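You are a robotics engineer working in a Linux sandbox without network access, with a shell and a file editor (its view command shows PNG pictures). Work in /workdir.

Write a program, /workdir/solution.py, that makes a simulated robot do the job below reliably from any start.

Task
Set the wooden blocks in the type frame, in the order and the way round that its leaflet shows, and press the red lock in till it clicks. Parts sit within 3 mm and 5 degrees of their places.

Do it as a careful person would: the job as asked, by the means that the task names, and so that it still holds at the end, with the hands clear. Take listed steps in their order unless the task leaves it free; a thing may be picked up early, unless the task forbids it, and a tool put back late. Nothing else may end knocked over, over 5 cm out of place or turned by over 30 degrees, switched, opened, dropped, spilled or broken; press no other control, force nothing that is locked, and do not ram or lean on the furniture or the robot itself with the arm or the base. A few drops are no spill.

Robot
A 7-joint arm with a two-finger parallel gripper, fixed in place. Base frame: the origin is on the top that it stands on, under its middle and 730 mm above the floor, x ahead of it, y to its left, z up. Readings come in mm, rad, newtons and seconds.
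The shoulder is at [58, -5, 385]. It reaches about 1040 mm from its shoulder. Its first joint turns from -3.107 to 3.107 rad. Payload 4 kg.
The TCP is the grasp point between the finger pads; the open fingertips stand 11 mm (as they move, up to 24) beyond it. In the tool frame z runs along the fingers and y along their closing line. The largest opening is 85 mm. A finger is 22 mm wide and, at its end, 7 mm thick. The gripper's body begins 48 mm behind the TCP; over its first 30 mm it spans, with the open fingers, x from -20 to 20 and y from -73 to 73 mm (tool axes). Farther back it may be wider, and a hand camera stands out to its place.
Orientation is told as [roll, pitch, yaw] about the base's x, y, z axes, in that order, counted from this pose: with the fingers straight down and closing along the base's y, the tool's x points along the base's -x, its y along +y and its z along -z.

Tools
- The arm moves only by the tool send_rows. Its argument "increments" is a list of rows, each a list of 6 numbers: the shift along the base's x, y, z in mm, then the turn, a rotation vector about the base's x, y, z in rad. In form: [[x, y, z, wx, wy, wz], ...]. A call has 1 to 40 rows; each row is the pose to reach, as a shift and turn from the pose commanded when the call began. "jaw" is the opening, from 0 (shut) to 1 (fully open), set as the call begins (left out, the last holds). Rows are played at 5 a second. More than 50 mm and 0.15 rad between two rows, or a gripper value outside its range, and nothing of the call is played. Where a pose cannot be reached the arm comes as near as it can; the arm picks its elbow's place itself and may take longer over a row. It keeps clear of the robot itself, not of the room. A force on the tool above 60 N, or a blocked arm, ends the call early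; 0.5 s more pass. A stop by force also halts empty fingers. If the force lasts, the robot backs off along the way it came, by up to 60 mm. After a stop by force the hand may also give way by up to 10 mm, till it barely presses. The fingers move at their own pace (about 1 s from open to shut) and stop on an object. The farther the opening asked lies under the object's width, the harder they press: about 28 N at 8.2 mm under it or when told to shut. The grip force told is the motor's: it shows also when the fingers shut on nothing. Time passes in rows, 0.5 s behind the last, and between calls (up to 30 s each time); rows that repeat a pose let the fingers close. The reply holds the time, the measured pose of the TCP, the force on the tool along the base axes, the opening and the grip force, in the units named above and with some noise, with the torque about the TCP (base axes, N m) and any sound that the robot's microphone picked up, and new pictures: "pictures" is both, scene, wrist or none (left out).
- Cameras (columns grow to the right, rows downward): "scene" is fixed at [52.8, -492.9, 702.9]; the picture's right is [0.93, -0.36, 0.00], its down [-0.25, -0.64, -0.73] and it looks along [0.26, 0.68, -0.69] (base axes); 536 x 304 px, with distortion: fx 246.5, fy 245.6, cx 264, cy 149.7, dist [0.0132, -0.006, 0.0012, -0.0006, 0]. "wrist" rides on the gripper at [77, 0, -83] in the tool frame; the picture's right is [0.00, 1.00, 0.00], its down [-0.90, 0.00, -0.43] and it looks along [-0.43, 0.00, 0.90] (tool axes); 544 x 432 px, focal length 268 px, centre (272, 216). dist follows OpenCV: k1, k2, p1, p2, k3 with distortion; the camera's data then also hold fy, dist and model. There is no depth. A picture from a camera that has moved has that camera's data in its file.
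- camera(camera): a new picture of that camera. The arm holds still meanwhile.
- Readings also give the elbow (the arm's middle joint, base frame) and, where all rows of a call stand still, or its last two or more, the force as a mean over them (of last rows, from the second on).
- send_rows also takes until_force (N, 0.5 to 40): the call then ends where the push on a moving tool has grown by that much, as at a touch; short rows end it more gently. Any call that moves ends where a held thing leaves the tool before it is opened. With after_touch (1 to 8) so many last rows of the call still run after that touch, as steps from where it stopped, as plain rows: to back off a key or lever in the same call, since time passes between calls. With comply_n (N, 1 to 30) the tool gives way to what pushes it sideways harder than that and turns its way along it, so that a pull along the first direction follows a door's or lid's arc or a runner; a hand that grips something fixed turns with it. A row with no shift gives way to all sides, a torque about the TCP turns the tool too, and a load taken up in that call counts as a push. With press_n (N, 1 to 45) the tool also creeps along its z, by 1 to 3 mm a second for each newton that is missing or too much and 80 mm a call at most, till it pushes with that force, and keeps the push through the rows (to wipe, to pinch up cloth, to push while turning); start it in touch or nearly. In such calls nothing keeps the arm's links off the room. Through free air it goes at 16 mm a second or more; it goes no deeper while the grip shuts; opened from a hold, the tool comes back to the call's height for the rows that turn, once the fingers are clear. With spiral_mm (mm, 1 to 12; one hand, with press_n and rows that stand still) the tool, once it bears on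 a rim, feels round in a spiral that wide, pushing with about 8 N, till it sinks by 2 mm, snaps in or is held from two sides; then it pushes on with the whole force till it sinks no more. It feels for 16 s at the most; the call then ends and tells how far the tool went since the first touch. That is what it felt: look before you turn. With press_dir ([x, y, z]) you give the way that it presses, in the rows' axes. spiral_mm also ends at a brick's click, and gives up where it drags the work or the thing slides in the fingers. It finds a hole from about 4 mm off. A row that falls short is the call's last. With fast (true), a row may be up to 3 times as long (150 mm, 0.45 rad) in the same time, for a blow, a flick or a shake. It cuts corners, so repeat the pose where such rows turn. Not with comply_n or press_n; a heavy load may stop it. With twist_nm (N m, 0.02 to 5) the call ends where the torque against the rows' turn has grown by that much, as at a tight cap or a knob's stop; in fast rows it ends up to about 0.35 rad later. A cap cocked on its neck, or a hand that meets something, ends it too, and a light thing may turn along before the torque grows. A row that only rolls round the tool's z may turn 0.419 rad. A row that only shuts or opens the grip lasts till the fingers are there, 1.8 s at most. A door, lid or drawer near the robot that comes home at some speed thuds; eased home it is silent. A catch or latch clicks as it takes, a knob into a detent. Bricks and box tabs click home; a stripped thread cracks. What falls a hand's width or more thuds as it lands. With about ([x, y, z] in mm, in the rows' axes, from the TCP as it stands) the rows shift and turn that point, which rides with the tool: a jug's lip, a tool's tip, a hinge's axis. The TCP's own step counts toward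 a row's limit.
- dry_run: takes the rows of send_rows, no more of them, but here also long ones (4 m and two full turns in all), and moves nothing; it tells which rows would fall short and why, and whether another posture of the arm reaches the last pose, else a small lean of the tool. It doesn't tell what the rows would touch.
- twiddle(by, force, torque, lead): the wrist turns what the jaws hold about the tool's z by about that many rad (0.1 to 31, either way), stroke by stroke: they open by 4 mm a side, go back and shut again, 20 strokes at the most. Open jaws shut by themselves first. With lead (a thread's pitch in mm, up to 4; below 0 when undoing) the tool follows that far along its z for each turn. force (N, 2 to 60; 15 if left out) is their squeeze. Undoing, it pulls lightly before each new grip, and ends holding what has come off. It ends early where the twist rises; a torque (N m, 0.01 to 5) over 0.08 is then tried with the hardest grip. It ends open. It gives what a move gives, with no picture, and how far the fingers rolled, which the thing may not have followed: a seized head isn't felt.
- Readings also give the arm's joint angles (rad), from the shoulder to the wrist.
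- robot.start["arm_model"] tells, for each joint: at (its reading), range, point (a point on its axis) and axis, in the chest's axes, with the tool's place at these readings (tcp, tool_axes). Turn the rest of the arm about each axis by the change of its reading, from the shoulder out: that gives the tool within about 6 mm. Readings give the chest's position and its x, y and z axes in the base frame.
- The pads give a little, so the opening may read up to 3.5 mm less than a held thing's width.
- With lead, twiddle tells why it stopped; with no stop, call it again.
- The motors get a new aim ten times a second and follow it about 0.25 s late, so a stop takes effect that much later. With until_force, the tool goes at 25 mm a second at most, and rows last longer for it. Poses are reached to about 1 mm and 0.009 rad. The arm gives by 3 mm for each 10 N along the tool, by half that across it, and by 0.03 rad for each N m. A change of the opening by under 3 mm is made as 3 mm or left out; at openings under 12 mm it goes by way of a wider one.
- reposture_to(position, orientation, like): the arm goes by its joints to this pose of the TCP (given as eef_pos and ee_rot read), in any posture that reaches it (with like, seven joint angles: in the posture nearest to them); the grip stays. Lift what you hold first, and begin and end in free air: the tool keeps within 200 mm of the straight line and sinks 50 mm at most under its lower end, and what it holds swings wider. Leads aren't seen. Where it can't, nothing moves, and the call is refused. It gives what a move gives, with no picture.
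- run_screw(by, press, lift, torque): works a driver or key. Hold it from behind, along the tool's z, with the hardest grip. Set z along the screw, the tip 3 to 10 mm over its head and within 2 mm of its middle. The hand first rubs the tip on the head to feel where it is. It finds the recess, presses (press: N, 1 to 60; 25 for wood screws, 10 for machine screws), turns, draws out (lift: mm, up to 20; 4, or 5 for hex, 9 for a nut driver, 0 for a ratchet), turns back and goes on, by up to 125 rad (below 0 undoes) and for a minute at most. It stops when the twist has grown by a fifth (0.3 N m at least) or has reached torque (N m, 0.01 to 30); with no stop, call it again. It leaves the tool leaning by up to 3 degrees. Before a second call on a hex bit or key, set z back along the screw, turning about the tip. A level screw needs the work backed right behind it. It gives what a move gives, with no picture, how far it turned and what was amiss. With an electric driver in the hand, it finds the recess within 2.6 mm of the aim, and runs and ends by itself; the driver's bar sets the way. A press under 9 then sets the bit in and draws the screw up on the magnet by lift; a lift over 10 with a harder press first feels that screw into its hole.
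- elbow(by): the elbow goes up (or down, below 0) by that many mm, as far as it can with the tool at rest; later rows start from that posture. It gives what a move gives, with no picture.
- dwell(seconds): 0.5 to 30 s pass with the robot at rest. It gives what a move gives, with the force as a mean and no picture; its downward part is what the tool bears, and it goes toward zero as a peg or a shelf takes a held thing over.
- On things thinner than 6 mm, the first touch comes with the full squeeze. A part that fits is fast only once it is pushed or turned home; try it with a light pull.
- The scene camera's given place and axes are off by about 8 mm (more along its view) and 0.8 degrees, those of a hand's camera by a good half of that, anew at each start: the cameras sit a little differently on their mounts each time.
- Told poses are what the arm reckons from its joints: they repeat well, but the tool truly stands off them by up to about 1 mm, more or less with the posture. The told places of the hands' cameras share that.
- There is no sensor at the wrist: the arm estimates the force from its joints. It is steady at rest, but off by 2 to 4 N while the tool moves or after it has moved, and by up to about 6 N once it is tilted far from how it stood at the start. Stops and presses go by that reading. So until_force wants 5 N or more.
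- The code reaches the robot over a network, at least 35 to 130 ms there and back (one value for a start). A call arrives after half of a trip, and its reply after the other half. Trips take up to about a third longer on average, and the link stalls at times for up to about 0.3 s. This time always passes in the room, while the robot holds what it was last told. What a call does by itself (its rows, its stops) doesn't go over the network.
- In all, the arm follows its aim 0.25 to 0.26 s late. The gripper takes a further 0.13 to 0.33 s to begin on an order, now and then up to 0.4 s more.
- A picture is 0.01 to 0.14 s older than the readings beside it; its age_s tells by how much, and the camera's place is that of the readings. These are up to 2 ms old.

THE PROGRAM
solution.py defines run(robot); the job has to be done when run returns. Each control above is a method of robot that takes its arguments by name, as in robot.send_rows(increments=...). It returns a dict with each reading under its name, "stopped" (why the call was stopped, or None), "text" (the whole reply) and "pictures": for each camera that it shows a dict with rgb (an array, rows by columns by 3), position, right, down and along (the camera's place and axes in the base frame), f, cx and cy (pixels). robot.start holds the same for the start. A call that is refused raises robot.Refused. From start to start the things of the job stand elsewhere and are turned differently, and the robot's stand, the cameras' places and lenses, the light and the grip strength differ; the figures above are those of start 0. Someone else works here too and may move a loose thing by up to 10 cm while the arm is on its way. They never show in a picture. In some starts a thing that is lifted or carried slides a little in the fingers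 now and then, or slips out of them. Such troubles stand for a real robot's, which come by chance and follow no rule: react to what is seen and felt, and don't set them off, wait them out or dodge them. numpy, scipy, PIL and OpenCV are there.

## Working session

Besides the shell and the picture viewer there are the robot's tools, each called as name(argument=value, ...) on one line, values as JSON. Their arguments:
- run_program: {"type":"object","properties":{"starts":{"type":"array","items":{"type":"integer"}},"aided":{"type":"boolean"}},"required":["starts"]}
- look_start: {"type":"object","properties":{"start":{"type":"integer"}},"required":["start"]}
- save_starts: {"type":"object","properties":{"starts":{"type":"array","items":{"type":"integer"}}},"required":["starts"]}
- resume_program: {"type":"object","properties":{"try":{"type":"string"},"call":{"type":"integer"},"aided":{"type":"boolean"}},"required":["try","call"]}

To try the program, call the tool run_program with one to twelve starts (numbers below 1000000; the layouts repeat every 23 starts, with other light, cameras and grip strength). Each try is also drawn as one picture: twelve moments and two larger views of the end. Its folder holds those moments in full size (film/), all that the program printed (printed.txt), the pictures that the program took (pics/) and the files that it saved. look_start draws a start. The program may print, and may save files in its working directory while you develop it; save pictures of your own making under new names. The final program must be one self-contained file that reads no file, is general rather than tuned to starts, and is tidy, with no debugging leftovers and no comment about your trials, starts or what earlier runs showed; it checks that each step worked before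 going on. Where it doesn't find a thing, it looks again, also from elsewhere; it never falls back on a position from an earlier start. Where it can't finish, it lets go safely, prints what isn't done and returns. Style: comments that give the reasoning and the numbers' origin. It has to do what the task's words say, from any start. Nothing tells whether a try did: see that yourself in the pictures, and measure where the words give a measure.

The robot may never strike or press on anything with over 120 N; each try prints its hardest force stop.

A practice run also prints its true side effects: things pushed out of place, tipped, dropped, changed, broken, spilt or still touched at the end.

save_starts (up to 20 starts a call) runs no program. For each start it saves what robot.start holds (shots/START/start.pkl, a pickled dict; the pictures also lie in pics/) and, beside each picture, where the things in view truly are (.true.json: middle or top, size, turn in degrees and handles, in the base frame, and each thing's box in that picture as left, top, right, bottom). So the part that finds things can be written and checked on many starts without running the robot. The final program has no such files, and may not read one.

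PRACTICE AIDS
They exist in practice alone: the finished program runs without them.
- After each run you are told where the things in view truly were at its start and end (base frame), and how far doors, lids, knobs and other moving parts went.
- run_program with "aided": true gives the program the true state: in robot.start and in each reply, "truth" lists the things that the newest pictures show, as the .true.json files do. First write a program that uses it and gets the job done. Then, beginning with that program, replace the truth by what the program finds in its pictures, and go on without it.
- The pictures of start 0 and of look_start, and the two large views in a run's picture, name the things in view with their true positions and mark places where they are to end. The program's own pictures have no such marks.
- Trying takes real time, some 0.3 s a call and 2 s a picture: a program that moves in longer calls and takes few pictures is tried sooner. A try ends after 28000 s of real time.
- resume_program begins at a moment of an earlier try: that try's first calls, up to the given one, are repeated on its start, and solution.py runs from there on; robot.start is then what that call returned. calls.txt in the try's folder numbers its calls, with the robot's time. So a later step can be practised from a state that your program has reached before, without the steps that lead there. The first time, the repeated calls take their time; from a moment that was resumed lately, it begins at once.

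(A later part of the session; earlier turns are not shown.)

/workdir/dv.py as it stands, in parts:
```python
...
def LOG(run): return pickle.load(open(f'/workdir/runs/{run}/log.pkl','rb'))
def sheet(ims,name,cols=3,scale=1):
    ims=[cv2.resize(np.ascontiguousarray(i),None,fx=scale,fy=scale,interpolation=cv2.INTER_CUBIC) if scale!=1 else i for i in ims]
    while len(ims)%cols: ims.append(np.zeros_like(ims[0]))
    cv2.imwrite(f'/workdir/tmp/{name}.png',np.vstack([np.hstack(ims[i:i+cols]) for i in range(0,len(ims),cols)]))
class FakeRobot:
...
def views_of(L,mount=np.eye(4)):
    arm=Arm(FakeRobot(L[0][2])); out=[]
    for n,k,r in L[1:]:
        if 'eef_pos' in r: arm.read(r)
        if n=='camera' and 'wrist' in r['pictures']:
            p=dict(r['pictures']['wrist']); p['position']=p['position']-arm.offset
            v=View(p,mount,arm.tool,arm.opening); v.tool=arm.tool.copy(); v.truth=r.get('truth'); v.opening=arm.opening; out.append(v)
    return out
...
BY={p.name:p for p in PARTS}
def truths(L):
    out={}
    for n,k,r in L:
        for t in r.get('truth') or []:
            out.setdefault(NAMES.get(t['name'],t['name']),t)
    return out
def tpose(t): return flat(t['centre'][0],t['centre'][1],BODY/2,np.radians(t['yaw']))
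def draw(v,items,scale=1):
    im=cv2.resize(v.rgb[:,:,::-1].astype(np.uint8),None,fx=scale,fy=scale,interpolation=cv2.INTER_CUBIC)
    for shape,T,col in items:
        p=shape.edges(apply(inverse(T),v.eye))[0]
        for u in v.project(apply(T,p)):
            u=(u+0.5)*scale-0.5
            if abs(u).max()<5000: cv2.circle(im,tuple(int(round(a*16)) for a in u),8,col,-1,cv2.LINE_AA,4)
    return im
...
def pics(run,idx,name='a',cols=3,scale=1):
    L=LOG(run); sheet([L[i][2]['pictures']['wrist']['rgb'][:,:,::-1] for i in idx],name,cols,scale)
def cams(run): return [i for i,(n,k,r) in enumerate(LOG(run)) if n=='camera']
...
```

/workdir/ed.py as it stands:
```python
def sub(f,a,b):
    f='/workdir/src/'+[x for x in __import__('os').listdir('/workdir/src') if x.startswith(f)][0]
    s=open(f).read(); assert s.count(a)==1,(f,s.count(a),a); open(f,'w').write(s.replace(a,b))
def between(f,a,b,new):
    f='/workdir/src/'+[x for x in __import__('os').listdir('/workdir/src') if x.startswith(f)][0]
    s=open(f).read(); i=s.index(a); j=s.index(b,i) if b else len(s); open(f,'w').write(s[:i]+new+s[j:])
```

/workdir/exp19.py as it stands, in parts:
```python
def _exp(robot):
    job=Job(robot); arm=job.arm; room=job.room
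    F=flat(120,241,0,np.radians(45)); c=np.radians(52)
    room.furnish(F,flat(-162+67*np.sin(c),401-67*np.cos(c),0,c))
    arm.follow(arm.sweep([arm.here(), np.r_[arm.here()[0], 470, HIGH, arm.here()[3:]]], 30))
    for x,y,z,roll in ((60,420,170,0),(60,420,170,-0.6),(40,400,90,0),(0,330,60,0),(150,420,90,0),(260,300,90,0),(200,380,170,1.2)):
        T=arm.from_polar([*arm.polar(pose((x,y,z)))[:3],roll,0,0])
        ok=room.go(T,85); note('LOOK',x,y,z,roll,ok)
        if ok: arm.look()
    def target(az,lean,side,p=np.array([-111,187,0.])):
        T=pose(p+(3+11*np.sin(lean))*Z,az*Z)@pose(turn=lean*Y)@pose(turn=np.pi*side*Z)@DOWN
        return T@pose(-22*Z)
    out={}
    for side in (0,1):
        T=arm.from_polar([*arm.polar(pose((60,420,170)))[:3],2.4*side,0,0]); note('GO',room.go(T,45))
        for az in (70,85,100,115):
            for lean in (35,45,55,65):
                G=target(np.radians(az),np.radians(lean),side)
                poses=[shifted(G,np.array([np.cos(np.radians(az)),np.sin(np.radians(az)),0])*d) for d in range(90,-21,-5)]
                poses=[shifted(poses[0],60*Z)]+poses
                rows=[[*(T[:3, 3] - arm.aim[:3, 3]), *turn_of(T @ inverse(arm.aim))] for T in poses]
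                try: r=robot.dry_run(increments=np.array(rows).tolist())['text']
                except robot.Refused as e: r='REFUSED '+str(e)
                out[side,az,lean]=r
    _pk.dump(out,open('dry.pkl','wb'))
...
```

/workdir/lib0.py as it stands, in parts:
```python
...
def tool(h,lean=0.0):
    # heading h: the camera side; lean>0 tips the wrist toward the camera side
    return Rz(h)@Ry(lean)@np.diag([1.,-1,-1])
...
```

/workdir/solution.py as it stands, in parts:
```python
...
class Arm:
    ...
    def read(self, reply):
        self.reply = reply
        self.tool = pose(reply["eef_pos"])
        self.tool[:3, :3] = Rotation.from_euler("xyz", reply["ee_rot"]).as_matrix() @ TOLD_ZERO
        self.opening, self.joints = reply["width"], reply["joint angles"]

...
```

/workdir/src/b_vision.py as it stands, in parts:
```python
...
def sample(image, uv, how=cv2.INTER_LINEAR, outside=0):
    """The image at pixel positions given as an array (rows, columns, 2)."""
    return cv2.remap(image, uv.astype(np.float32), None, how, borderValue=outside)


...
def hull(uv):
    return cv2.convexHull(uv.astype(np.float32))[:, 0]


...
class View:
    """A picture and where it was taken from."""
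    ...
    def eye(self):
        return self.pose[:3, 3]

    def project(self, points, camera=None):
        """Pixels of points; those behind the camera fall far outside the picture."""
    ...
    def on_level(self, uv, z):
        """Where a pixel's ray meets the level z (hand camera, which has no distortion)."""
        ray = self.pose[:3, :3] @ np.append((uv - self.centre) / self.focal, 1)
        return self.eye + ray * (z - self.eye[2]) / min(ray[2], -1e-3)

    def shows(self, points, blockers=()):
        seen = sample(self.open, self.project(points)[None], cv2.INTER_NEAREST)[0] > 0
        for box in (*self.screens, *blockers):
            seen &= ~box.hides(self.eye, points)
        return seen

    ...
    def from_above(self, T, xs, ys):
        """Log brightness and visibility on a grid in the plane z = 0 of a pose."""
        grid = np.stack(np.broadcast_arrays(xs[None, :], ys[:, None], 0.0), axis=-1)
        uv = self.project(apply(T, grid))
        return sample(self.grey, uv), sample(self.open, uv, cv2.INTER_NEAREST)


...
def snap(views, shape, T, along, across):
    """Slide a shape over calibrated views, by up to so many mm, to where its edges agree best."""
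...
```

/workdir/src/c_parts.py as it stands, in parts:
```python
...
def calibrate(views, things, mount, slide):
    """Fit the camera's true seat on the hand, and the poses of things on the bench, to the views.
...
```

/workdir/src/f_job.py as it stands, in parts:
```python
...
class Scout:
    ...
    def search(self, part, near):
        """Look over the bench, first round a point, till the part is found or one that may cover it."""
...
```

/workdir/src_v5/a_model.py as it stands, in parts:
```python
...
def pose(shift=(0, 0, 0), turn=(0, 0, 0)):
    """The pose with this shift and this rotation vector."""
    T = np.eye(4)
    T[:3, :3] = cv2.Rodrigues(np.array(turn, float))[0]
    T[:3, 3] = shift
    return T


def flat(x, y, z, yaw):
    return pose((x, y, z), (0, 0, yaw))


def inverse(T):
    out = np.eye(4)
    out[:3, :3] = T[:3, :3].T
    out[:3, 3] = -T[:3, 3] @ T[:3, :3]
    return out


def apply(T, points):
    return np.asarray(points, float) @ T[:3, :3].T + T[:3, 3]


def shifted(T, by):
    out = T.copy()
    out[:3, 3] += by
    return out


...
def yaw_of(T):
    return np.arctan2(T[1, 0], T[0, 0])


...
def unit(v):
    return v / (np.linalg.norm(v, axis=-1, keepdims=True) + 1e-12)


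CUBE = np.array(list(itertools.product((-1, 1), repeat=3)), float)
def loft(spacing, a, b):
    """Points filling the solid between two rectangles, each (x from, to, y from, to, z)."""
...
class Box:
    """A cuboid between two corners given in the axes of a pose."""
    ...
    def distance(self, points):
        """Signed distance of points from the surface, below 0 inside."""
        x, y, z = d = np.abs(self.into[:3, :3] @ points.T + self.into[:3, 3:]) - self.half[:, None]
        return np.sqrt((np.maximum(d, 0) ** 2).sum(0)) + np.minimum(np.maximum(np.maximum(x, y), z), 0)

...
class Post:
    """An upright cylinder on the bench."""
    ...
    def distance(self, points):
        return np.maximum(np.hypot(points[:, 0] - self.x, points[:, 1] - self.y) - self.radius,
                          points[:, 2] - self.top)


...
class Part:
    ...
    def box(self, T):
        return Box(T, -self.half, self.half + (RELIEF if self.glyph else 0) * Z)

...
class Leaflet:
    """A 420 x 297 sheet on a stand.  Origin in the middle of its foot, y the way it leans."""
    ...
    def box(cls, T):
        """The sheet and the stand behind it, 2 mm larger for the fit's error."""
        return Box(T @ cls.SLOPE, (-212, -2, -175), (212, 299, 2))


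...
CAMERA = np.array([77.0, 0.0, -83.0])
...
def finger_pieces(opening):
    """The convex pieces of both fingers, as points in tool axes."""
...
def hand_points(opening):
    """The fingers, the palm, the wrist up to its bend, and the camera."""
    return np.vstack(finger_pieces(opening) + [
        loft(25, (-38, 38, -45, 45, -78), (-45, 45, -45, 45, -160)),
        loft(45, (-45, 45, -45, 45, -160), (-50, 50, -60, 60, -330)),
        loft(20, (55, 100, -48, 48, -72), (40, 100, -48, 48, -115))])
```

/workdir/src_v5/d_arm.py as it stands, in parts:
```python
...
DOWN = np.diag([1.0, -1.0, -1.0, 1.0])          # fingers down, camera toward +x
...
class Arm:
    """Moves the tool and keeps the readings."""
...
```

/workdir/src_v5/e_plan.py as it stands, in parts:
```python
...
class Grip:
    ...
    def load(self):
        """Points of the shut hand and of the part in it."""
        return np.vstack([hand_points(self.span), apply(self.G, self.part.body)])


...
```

run_program(starts=[19], aided=true)

```text
start 19: the program ran to its end; ended at 19 s after 18 calls; force stops 0; side effects: none; picture: runs/030_start19/film.png
truly, at the start (base frame, mm): drop block middle [366.0, 445.0, 12.0], turned -26.0 degrees; letter t block middle [41.0, 343.0, 12.0], turned 22.0 degrees; letter n block middle [276.0, 130.0, 12.0], turned 140.0 degrees; letter i block middle [-103.0, 178.0, 12.0], turned 41.0 degrees; letter r block middle [222.0, 468.0, 12.0], turned -150.0 degrees; letter p block middle [146.0, 156.0, 12.0], turned 55.0 degrees; leaf block middle [335.0, 258.0, 12.0], turned 154.0 degrees; red lock middle [395.0, 371.0, 10.0], turned -165.0 degrees; type leaflet middle [-162.0, 401.0, 133.0], turned 52.0 degrees
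truly, at the end (base frame, mm): drop block middle [366.0, 445.0, 12.0], turned -26.0 degrees; letter t block middle [41.0, 343.0, 12.0], turned 22.0 degrees; letter n block middle [276.0, 130.0, 12.0], turned 140.0 degrees; letter r block middle [222.0, 468.0, 12.0], turned -150.0 degrees; letter p block middle [146.0, 156.0, 12.0], turned 55.0 degrees; leaf block middle [335.0, 258.0, 12.0], turned 154.0 degrees; red lock middle [395.0, 371.0, 10.0], turned -165.0 degrees; type leaflet middle [-162.0, 401.0, 133.0], turned 52.0 degrees; scrap tray middle [438.0, 559.0, 13.0], turned 45.0 degrees
Traceback (most recent call last):
  File "solution.py", line 1839, in run
    try: _run(spy)
         ~~~~^^^^^
  File "solution.py", line 1911, in _exp
    try: r=robot.dry_run(increments=np.array(rows).tolist())['text']
           ~~~~~~~~~~~~~^^^^^^^^^^^^^^^^^^^^^^^^^^^^^^^^^^^^
  File "solution.py", line 1828, in g
    else: note('   #%d'%(len(s.log)-1),n,*([] if n=='camera' else ['t=%.0f'%out['clock'],out.get('eef_pos'),out.get('elbow'),[e[:130] for e in extra]]))
                                                                            ~~~^^^^^^^^^
KeyError: 'clock'
```

```bash
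cd /workdir && export OMP_NUM_THREADS=1; sed -i "s/note('   #%d'%(len(s.log)-1),n,\*(\[\] if n=='camera' else/note('   #%d'%(len(s.log)-1),n,*([] if n in ('camera','dry_run') else/" shim.py; grep -c "n in ('camera','dry_run')" shim.py; cut -c1-170 runs/030_start19/notes.txt; python3 -c "
from dv import *
L=LOG('030_start19'); print(L[-1][2]['text']); pics('030_start19',cams('030_start19'),cols=3)"
```

```text
1
   #1 t=1 2  [22.7, 468.7, 289.9] F [-0.3, 0.3, 0.5] w 85.1 
   #2 t=3 7 {'jaw': 1.0} [43.2, 442.9, 225.4] F [-0.6, -0.6, 1.3] w 85.1 
   #3 t=5 6 {'jaw': 1.0} [60.0, 419.9, 170.0] F [0.1, -0.6, 3.1] w 85.1 
LOOK 60 420 170 0 True
   #4 camera
   #5 t=6 5 {'jaw': 1.0} [60.5, 420.4, 169.8] F [1.0, -0.2, 0.8] w 85.1 
LOOK 60 420 170 -0.6 True
   #6 camera
   #7 t=8 6 {'jaw': 1.0} [40.5, 400.2, 90.1] F [1.1, -0.9, -0.5] w 85.1 
LOOK 40 400 90 0 True
   #8 camera
   #9 t=10 3 {'jaw': 1.0} [-0.1, 330.0, 60.0] F [-0.3, 0.3, 1.3] w 85.1 
LOOK 0 330 60 0 True
   #10 camera
   #11 t=12 7 {'jaw': 1.0} [150.3, 419.8, 89.7] F [-0.1, -1.4, 1.9] w 85.1 
LOOK 150 420 90 0 True
   #12 camera
   #13 t=14 6 {'jaw': 1.0} [259.2, 299.8, 90.6] F [0.0, -0.1, 0.4] w 85.1 
LOOK 260 300 90 0 True
   #14 camera
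   #15 t=17 12 {'jaw': 1.0} [200.1, 380.1, 170.1] F [-0.3, -0.7, 1.7] w 85.1 
LOOK 200 380 170 1.2 True
   #16 camera
   #17 t=19 7 {'jaw': 0.53} [59.4, 420.0, 169.9] F [-0.7, -0.6, 0.7] w 45.2 
GO True
would fall short: row 16, 17, 18, 19, 20, 21, 22, 23, 24 (row 16: the arm would meet the robot's body; short by 6.0 mm and 0.0 rad; no clear posture reaches the last pose from here)
```

View /workdir/tmp/a.png

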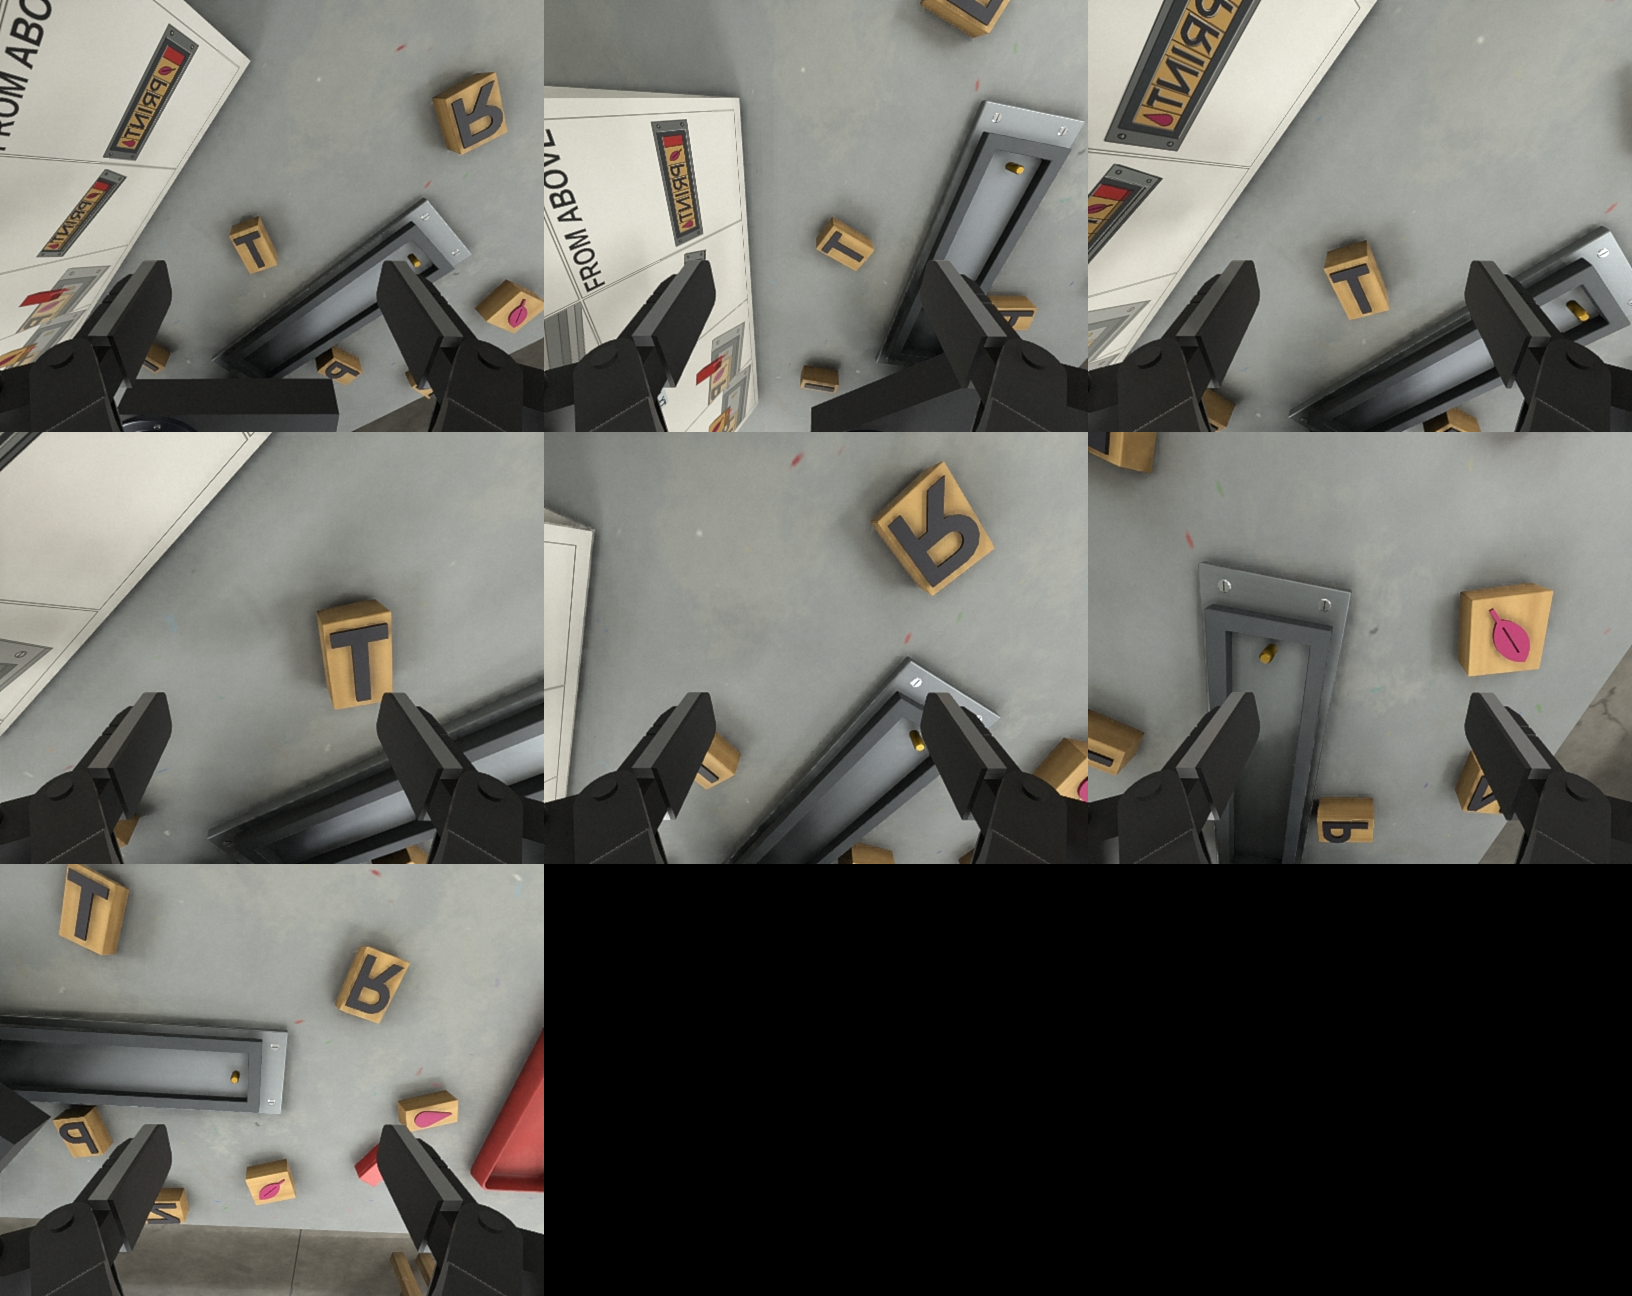

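```bash
cd /workdir && python3 - <<'EOF'
s=open('exp19.py').read()
s=s.replace("for x,y,z,roll in ((60,420,170,0),(60,420,170,-0.6),(40,400,90,0),(0,330,60,0),(150,420,90,0),(260,300,90,0),(200,380,170,1.2)):","for x,y,z,roll in ():")
s=s.replace("for az in (70,85,100,115):","for az in (55,70,85,100,115,130):").replace("for lean in (35,45,55,65):","for lean in (25,35,45,55,65,75):")
open('exp19.py','w').write(s)
EOF
cat src/*.py shim.py exp19.py > solution.py; python3 -m py_compile solution.py
```

```text
(no output)
```

run_program(starts=[19], aided=true)

```text
start 19: the program ran to its end; ended at 16 s after 77 calls; force stops 0; side effects: none; picture: runs/031_start19/film.png
truly, at the start (base frame, mm): drop block middle [366.0, 445.0, 12.0], turned -26.0 degrees; letter t block middle [41.0, 343.0, 12.0], turned 22.0 degrees; letter n block middle [276.0, 130.0, 12.0], turned 140.0 degrees; letter i block middle [-103.0, 178.0, 12.0], turned 41.0 degrees; letter r block middle [222.0, 468.0, 12.0], turned -150.0 degrees; letter p block middle [146.0, 156.0, 12.0], turned 55.0 degrees; leaf block middle [335.0, 258.0, 12.0], turned 154.0 degrees; red lock middle [395.0, 371.0, 10.0], turned -165.0 degrees; type leaflet middle [-162.0, 401.0, 133.0], turned 52.0 degrees
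truly, at the end (base frame, mm): drop block middle [366.0, 445.0, 12.0], turned -26.0 degrees; letter t block middle [41.0, 343.0, 12.0], turned 22.0 degrees; letter n block middle [276.0, 130.0, 12.0], turned 140.0 degrees; letter r block middle [222.0, 468.0, 12.0], turned -150.0 degrees; letter p block middle [146.0, 156.0, 12.0], turned 55.0 degrees; leaf block middle [335.0, 258.0, 12.0], turned 154.0 degrees; red lock middle [395.0, 371.0, 10.0], turned -165.0 degrees; type leaflet middle [-162.0, 401.0, 133.0], turned 52.0 degrees; scrap tray middle [438.0, 559.0, 13.0], turned 45.0 degrees
```

```bash
cd /workdir && export OMP_NUM_THREADS=1; cat > t30.py <<'EOF'
from dv import *
import re
out=pickle.load(open(sorted(glob.glob('runs/*start19/dry.pkl'))[-1],'rb'))
c=np.radians(52); LB=Leaflet.box(flat(-162+67*np.sin(c),401-67*np.cos(c),0,c))
def target(az,lean,side,p=np.array([-111,187,0.])):
    T=pose(p+(3+11*np.sin(lean))*Z,az*Z)@pose(turn=lean*Y)@pose(turn=np.pi*side*Z)@DOWN
    return T@pose(-22*Z)
why=set()
for side in (0,1):
    print('side',side,' (first short d / leaflet clr / bench clr)')
    for az in (55,70,85,100,115,130):
        row=[]
        for lean in (25,35,45,55,65,75):
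            r=out[side,az,lean]; m=re.search(r'\(row (\d+): ([^;]*)',r)
            P=apply(target(np.radians(az),np.radians(lean),side),hand_points(45))
            if m: why.add(m.group(2))
            row.append('%4s/%4.0f/%3.0f'%(90-5*(int(m.group(1))-2) if m else 'ok',LB.distance(P).min(),P[:,2].min()))
        print(az,' | '.join(row))
print(why)
EOF
python3 t30.py
```

```text
side 0  (first short d / leaflet clr / bench clr)
55   55/  59/  3 |   45/  55/  3 |   30/  48/  3 |   15/  45/-16 |  -10/  39/-38 |   ok/  31/-59
70   30/  38/  3 |   20/  27/  3 |    5/  16/  3 |  -10/   8/-16 |   ok/  -0/-38 |   ok/ -31/-59
85   15/  15/  3 |    5/   3/  3 |   -5/  -9/  3 |   ok/ -29/-16 |   ok/ -66/-38 |   ok/ -81/-59
100   10/  -0/  3 |    0/ -14/  3 |  -15/ -31/  3 |   ok/ -67/-16 |   ok/ -84/-38 |   90/ -88/-59
115    0/  -8/  3 |  -10/ -26/  3 |   ok/ -44/  3 |   ok/ -87/-16 |   ok/ -86/-38 |   95/ -87/-59
130  -10/  -8/  3 |   ok/ -28/  3 |   ok/ -51/  3 |   ok/ -87/-16 |   ok/ -87/-38 |   95/ -88/-59
side 1  (first short d / leaflet clr / bench clr)
55   55/  59/  3 |   45/  55/  3 |   30/  50/  3 |   15/  45/  3 |  -10/  39/  3 |   ok/  31/  3
70   30/  50/  3 |   20/  44/  3 |   10/  37/  3 |  -10/  28/  3 |   ok/  -0/  3 |   ok/ -31/  3
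85   15/  47/  3 |    5/  37/  3 |   -5/  11/  3 |   ok/ -29/  3 |   ok/ -66/  3 |   ok/ -81/  3
100    5/  48/  3 |   -5/  17/  3 |  -15/ -31/  3 |   ok/ -67/  3 |   ok/ -84/  3 |   90/ -88/  3
115   -5/  50/  3 |  -15/   3/  3 |   ok/ -44/  3 |   ok/ -87/  3 |   ok/ -86/  3 |   95/ -87/  3
130    5/  50/  3 |  -20/  -2/  3 |   ok/ -51/  3 |   ok/ -87/  3 |   ok/ -87/  3 |   95/ -88/  3
{"the arm would meet the robot's body", 'joint 6, 7 at its end (1 is at the shoulder)', 'joint 6 at its end (1 is at the shoulder)'}
```

```bash
cd /workdir && export OMP_NUM_THREADS=1; cat >> t30.py <<'EOF'
print('model clearance at last allowed pose: plate(fingers,palm,camera) mast')
PL=Box(np.eye(4),(-122,-135,68),(120,215,101)); M=Post(-70,130,0,1200)
fine=lambda a,b: loft(3,a,b)
def dense(P):
    from scipy.spatial import ConvexHull
    h=ConvexHull(P,qhull_options='QJ'); w=np.random.default_rng(0).dirichlet((.4,.4,.4),300)
    return np.concatenate([w@P[s] for s in h.simplices])
fp=finger_pieces(45)
groups={'pad':np.vstack([dense(fp[i]) for i in (0,1,4,5)]),'link':np.vstack([dense(fp[i]) for i in (2,6)]),'body':np.vstack([dense(fp[i]) for i in (3,7)]),'palm':fine((-38,38,-45,45,-78),(-45,45,-45,45,-160)),'cam':fine((55,100,-48,48,-72),(40,100,-48,48,-115))}
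for side in (0,1):
    for az in (55,70,85,100,115,130):
        for lean in (25,35,45,55,65):
            m=re.search(r'\(row (\d+): the arm would meet.*short by ([\d.]+)',out[side,az,lean])
            if not m or side==0 and lean!=35: continue
            d=90-5*(int(m.group(1))-2)+5; a=np.radians(az)
            T=shifted(target(a,np.radians(lean),side),np.array([np.cos(a),np.sin(a),0])*d)
            print(side,az,lean,d,m.group(2),{k:int(PL.distance(apply(T,P)).min()) for k,P in groups.items()},'mast axis %.0f'%M.distance(apply(T,groups['cam'])).min(),'coarse %.0f'%PL.distance(apply(T,hand_points(45))).min())
EOF
python3 t30.py | tail -27
```

```text
130    5/  50/  3 |  -20/  -2/  3 |   ok/ -51/  3 |   ok/ -87/  3 |   ok/ -87/  3 |   95/ -88/  3
{"the arm would meet the robot's body", 'joint 6 at its end (1 is at the shoulder)', 'joint 6, 7 at its end (1 is at the shoulder)'}
model clearance at last allowed pose: plate(fingers,palm,camera) mast
0 55 35 50 5.0 {'pad': 21, 'link': -5, 'body': -4, 'palm': 14, 'cam': 67} mast axis 173 coarse -5
0 70 35 25 6.0 {'pad': 20, 'link': -5, 'body': -3, 'palm': 12, 'cam': 73} mast axis 164 coarse -3
0 85 35 10 6.0 {'pad': 20, 'link': -3, 'body': 2, 'palm': 12, 'cam': 77} mast axis 162 coarse -3
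0 100 35 5 3.0 {'pad': 20, 'link': -2, 'body': 1, 'palm': 10, 'cam': 75} mast axis 167 coarse -2
0 115 35 -5 4.0 {'pad': 20, 'link': -8, 'body': -6, 'palm': 4, 'cam': 65} mast axis 163 coarse -7
1 55 25 60 6.0 {'pad': 22, 'link': -7, 'body': -7, 'palm': 12, 'cam': 15} mast axis 37 coarse -7
1 55 35 50 5.0 {'pad': 21, 'link': -5, 'body': -4, 'palm': 14, 'cam': 16} mast axis 49 coarse -5
1 55 45 35 8.0 {'pad': 21, 'link': -7, 'body': -7, 'palm': 13, 'cam': 15} mast axis 57 coarse -7
1 55 55 20 6.0 {'pad': 24, 'link': -2, 'body': -6, 'palm': 11, 'cam': 9} mast axis 65 coarse -3
1 55 65 -5 6.0 {'pad': 28, 'link': 5, 'body': -5, 'palm': 3, 'cam': 1} mast axis 64 coarse -5
1 70 25 35 7.0 {'pad': 20, 'link': -7, 'body': -6, 'palm': 10, 'cam': 15} mast axis 26 coarse -6
1 70 35 25 6.0 {'pad': 20, 'link': -5, 'body': -3, 'palm': 12, 'cam': 16} mast axis 38 coarse -3
1 70 45 15 3.0 {'pad': 21, 'link': -4, 'body': -1, 'palm': 13, 'cam': 15} mast axis 51 coarse -1
1 70 55 -5 6.0 {'pad': 24, 'link': -2, 'body': -5, 'palm': 8, 'cam': 9} mast axis 55 coarse -3
1 85 25 20 5.0 {'pad': 20, 'link': -4, 'body': 0, 'palm': 10, 'cam': 15} mast axis 22 coarse -4
1 85 35 10 4.0 {'pad': 20, 'link': -3, 'body': 1, 'palm': 12, 'cam': 16} mast axis 35 coarse -3
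1 85 45 0 3.0 {'pad': 21, 'link': -2, 'body': 4, 'palm': 13, 'cam': 15} mast axis 49 coarse -1
1 100 25 10 8.0 {'pad': 20, 'link': -7, 'body': -4, 'palm': 7, 'cam': 15} mast axis 22 coarse -4
1 100 35 0 6.0 {'pad': 20, 'link': -5, 'body': -1, 'palm': 8, 'cam': 16} mast axis 35 coarse -3
1 100 45 -10 5.0 {'pad': 21, 'link': -3, 'body': -1, 'palm': 8, 'cam': 15} mast axis 49 coarse -1
1 115 25 0 8.0 {'pad': 20, 'link': -13, 'body': -12, 'palm': 2, 'cam': 15} mast axis 18 coarse -10
1 115 35 -10 6.0 {'pad': 20, 'link': -11, 'body': -10, 'palm': 2, 'cam': 16} mast axis 31 coarse -9
1 130 25 10 4.0 {'pad': 20, 'link': -6, 'body': -3, 'palm': 7, 'cam': 15} mast axis 29 coarse -4
1 130 35 -15 5.0 {'pad': 20, 'link': -12, 'body': -12, 'palm': 0, 'cam': 16} mast axis 27 coarse -8
```

```bash
cd /workdir && export OMP_NUM_THREADS=1; cat > t31.py <<'EOF'
from dv import *
import os
# hand seen by the scene camera at the starts: pick those where it is near
rows=[]
for f in glob.glob('shots/*/start.pkl')+glob.glob('runs/02[3-7]*/log.pkl'):
    d=pickle.load(open(f,'rb')); d=d if isinstance(d,dict) else d[0][2]
    arm=Arm(FakeRobot(d)); v=View(d['pictures']['scene']); c=apply(arm.tool,CAMERA)
    if v.shows(c+30*CUBE).all():
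        e=apply(inverse(arm.tool),v.eye)-CAMERA; rows.append((np.linalg.norm(e)/v.focal[0],f,unit(e),v,arm))
rows.sort(key=lambda r:r[0]); ims=[]; seen=set()
for s,f,e,v,arm in rows:
    if round(s,3) in seen or len(ims)==6: continue
    seen.add(round(s,3)); print(f,'%.2f mm/px'%s,e)
    k=s*2.2; c=v.project(apply(arm.tool,(40,0,-70)))
    grid=np.dstack(np.meshgrid(np.arange(500),np.arange(500))); im=sample(v.rgb[:,:,::-1].copy(),(grid-250)/k+c,cv2.INTER_CUBIC)
    im=(255*(np.clip(im,0,255)/255)**0.6).astype(np.uint8)
    P=np.array([(x,y,z) for x,z in ((55,-72),(100,-72),(40,-115),(100,-115)) for y in (-48,48)]+[CAMERA])
    for u in (v.project(apply(arm.tool,P))-c)*k+250: cv2.circle(im,tuple(int(a) for a in u),3,(0,0,255),-1)
    ims.append(im)
sheet(ims,'a',3)
EOF
python3 t31.py
```

```text
shots/6/start.pkl 1.71 mm/px [ 0.58  0.65 -0.48]
runs/027_start52/log.pkl 1.95 mm/px [-0.51  0.47 -0.72]
shots/65/start.pkl 1.95 mm/px [ 0.03  0.87 -0.5 ]
shots/0/start.pkl 1.98 mm/px [ 0.51 -0.55 -0.66]
shots/9/start.pkl 2.03 mm/px [ 0.5   0.52 -0.7 ]
shots/3/start.pkl 2.05 mm/px [-0.58  0.45 -0.68]
```

View /workdir/tmp/a.png

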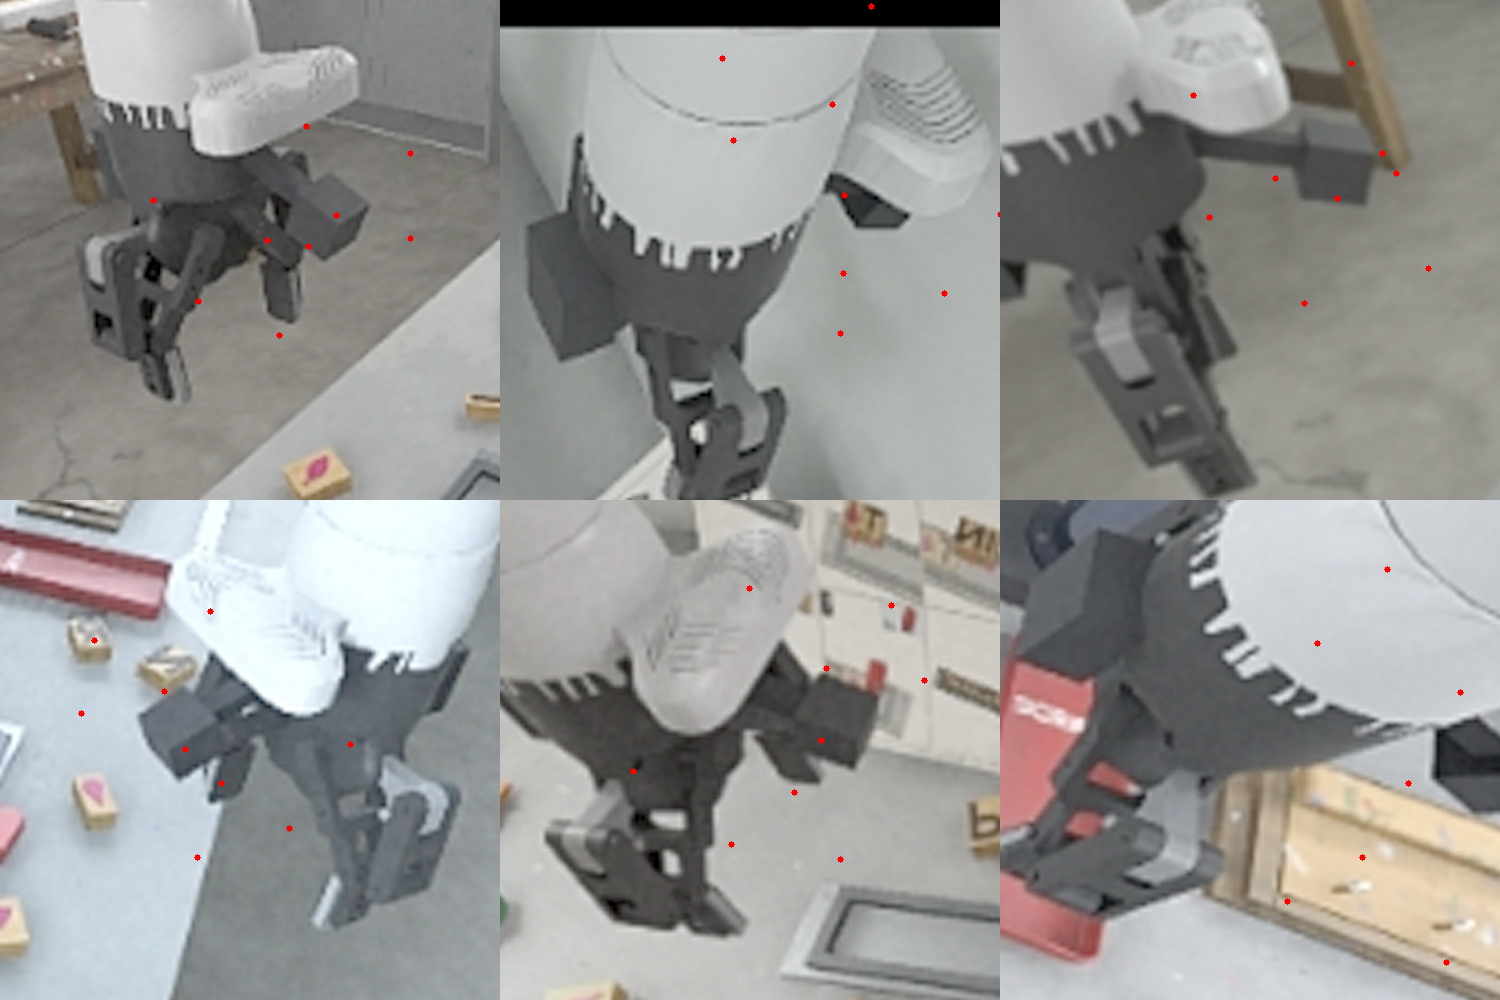

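```bash
cd /workdir && export OMP_NUM_THREADS=1; cat > t31.py <<'EOF'
from dv import *
B=[((64,100),(-16,16),(-112,-76)),((35,78),(-47,47),(-178,-140)),((-62,-35),(-27,27),(-138,-84)),((-11,11),(42,50),(-28,11)),((-11,11),(-50,-42),(-28,11))]
ims=[]
for f in ('shots/6/start.pkl','shots/65/start.pkl','shots/42/start.pkl','runs/027_start52/log.pkl','shots/0/start.pkl','shots/3/start.pkl'):
    d=pickle.load(open(f,'rb')); d=d if isinstance(d,dict) else d[0][2]
    arm=Arm(FakeRobot(d)); v=View(d['pictures']['scene'])
    depth=(arm.tool[:3,3]-v.eye)@v.pose[:3,2]; k=depth/v.focal[0]*2.0; c=v.project(apply(arm.tool,(10,0,-85)))
    grid=np.dstack(np.meshgrid(np.arange(520),np.arange(520))); im=sample(v.rgb[:,:,::-1].copy(),(grid-260)/k+c,cv2.INTER_CUBIC)
    im=(255*(np.clip(im,0,255)/255)**0.6).astype(np.uint8)
    for b in B:
        P=np.array(list(itertools.product(*b)),float); u=(v.project(apply(arm.tool,P))-c)*k+260
        cv2.polylines(im,[hull(u).astype(np.int32)],True,(0,0,255),1)
    ims.append(im)
sheet(ims,'a',3)
EOF
python3 t31.py
```

```text
(no output)
```

View /workdir/tmp/a.png

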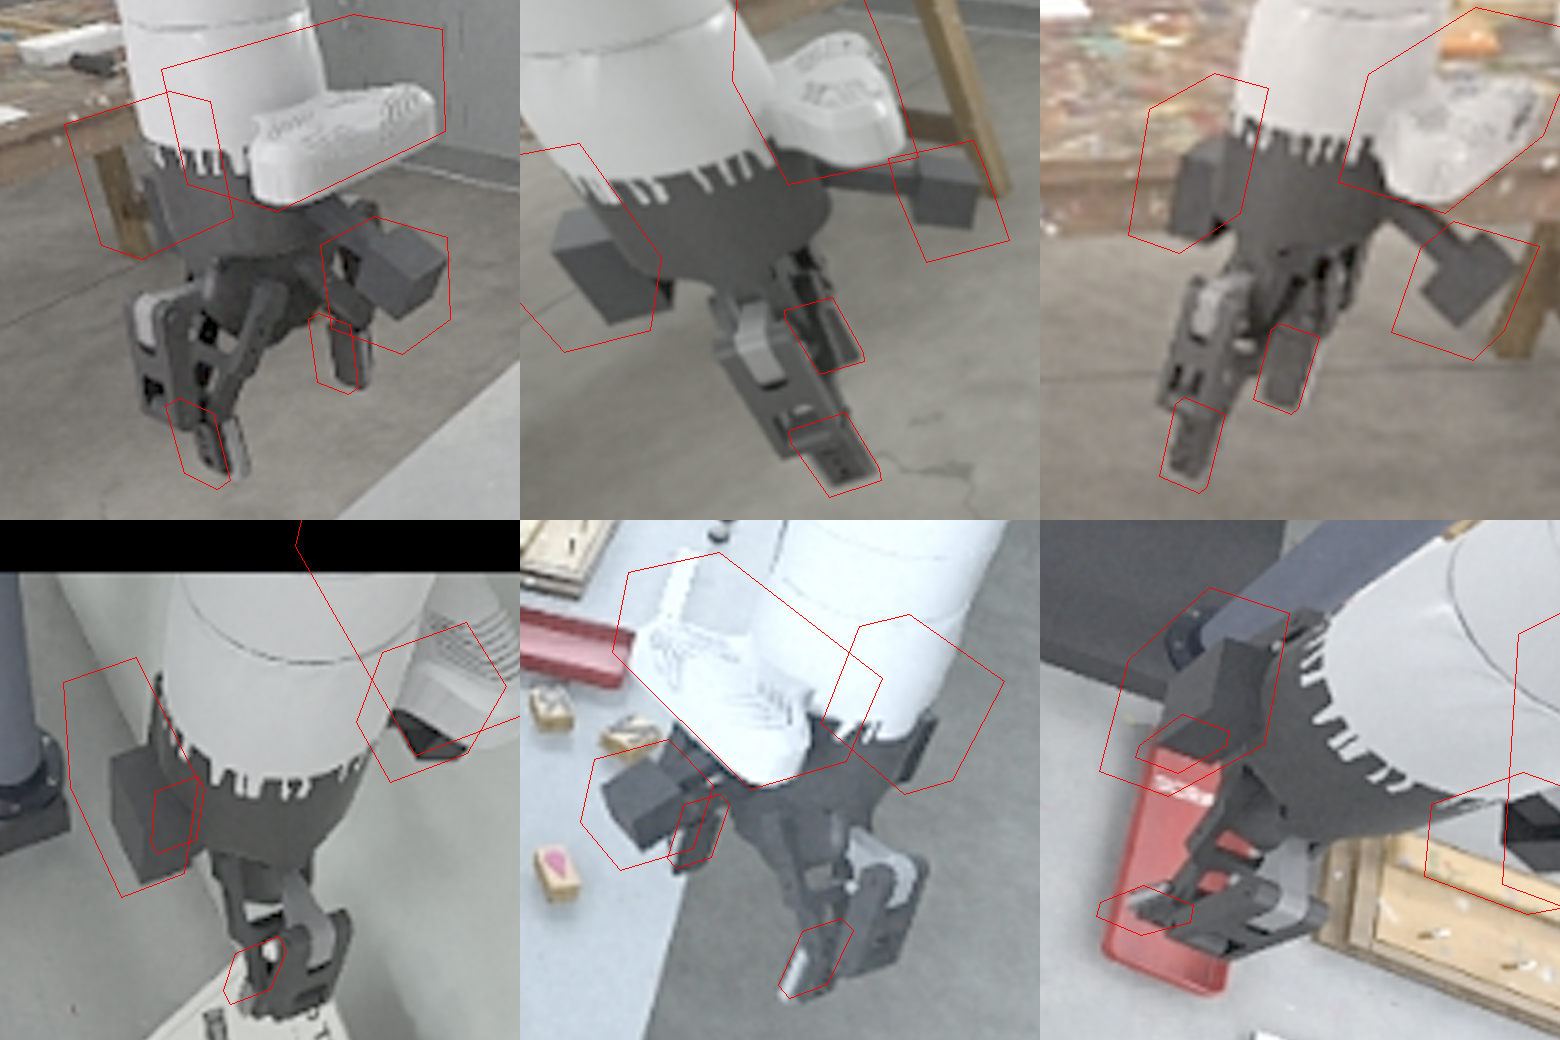

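```bash
cd /workdir && export OMP_NUM_THREADS=1; python3 - <<'EOF'
from ed import *
between('a','@functools.lru_cache',None,'''@functools.lru_cache(maxsize=None)
def hand_points(opening):
    """The fingers, the palm, the wrist up to its bend, the camera, and two housings on the wrist."""
    return np.vstack(finger_pieces(opening) + [
        loft(25, (-38, 38, -45, 45, -78), (-45, 45, -45, 45, -160)),
        loft(45, (-45, 45, -45, 45, -160), (-50, 50, -60, 60, -330)),
        loft(18, (64, 100, -16, 16, -76), (35, 100, -16, 16, -120)),
        loft(25, (50, 72, -47, 47, -138), (50, 72, -47, 47, -163)),
        loft(22, (-56, -56, -22, 22, -82), (-56, -56, -22, 22, -120))])
''')
EOF
cat > t32.py <<'EOF'
from dv import *
L=LOG('030_start19'); vs=views_of(L); tr=truths(L)
things={BY[n]:tpose(t) for n,t in tr.items() if n in BY}
m,P,ok=calibrate(vs,things,np.eye(4),16); things=P; things[FrameShape]=snap(vs,FrameShape,flat(120,241,0,np.radians(45)),10,10)
m,P,ok=calibrate(vs,things,m,8)
for t,T in P.items(): print(getattr(t,'name','frame'),T[:2,3],np.degrees(yaw_of(T)).round(1))
pickle.dump((m,{getattr(t,'name','frame'):T for t,T in P.items()}),open('tmp/cal19.pkl','wb'))
class Plate:
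    @staticmethod
    def edges(eye):
        p=[loft(6,(-122,120,215,215,z),(-122,120,215,215,z+.01)) for z in (68,101)]+[loft(6,(x,x,-135,215,z),(x,x,-135,215,z+.01)) for x in(-122,120) for z in (68,101)]+[loft(4,(x,x,215,215,68),(x,x,215,215,101)) for x in (-122,120)]
        a=np.linspace(0,6.28,60); p+=[np.c_[-70+48*np.cos(a),130+48*np.sin(a),0*a+101]]
        return [np.vstack(p)]
ims=[]
for i in (0,1,6):
    v=vs[i]; v.rgb=255*(v.rgb/255)**0.5; im=draw(v,[(Plate,np.eye(4),(0,0,255)),(BY['I'],P[BY['I']],(0,255,0))],3)
    ims.append(im[-400:,:1200] if i<6 else im[600:1000,:1200])
sheet(ims,'a',1)
EOF
python3 t32.py
```

```text
calibrate 13 0.978629792583281 [-1.    3.52  8.86] [-4.68 -2.71  0.86]
calibrate 20 0.9651204602660913 [-0.31  3.09  8.84] [-6.18 -4.76 -0.21]
drop [366.44 445.95] -26.0
T [ 40.16 342.78] 22.3
N [276. 130.] 140.0
I [-103.78  177.16] 40.5
R [221.34 468.66] -149.5
P [145.98 155.  ] 55.7
leaf [335.71 257.93] 153.4
lock [395. 371.] -165.0
frame [123.4  243.63] 45.1
```

View /workdir/tmp/a.png

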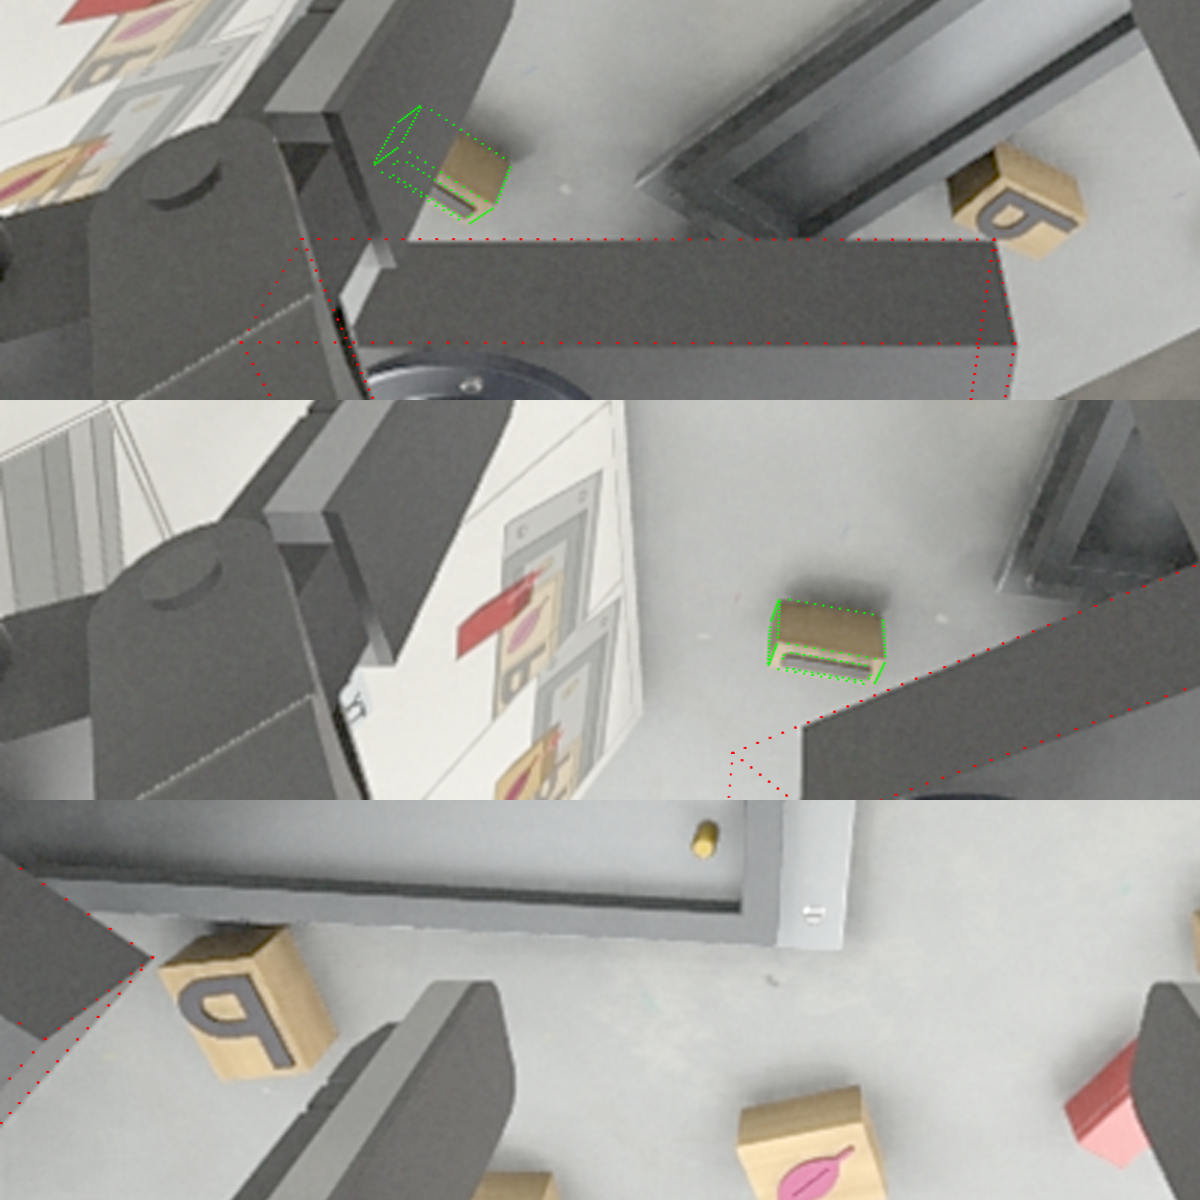

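```bash
cd /workdir && export OMP_NUM_THREADS=1; cat > t33.py <<'EOF'
from dv import *
import os
note=lambda *a:None
# top-down (z=101) views of the stand from calibrated wrist pictures
ims=[]; rated=[]
for run in sorted(os.listdir('runs')):
    if not os.path.exists(f'runs/{run}/states.pkl') or run[:3] not in ('027','026','021','020','019','022'): continue
    L=LOG(run); S=pickle.load(open(f'runs/{run}/states.pkl','rb')); m=S[max(S)]['mount']
    for v in views_of(L,m)[:9]:
        a=np.linspace(0,6.28,20); P=np.c_[-55+55*np.cos(a),150+55*np.sin(a),0*a+101]
        rated.append((v.shows(P).mean()-np.linalg.norm(v.eye-P[0])/3000,run,v))
L=LOG('030_start19'); m=pickle.load(open('tmp/cal19.pkl','rb'))[0]; v19=views_of(L,m)
print('corner',v19[1].on_level(np.array([803.5/3-.5,(432*3-400+327.5)/3-.5]),69))
rated.sort(key=lambda r:-r[0]); done=set()
for s,run,v in rated:
    if run in done or len(ims)==3: continue
    done.add(run); print(run,round(s,2),v.eye)
    xs=np.arange(-140,160,.6); ys=np.arange(250,-170,-.6)
    g,_=v.from_above(pose((0,0,101)),xs,ys); im=cv2.cvtColor(np.uint8(np.clip((g-2.8)*90,0,255)),cv2.COLOR_GRAY2BGR)
    for x in range(-100,151,50):
        for y in range(-150,251,50): cv2.circle(im,(int((x+140)/.6),int((250-y)/.6)),4 if x==y==0 else 2,(0,0,255),-1)
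    ims.append(im)
sheet(ims,'a',3)
EOF
python3 t33.py
```

```text
corner [-88.84 214.85  69.  ]
027_start51 0.1 [327.98 -33.53 373.75]
019_start51 0.09 [329.32 -33.7  373.63]
019_start52 0.07 [405.55 379.76 364.33]
```

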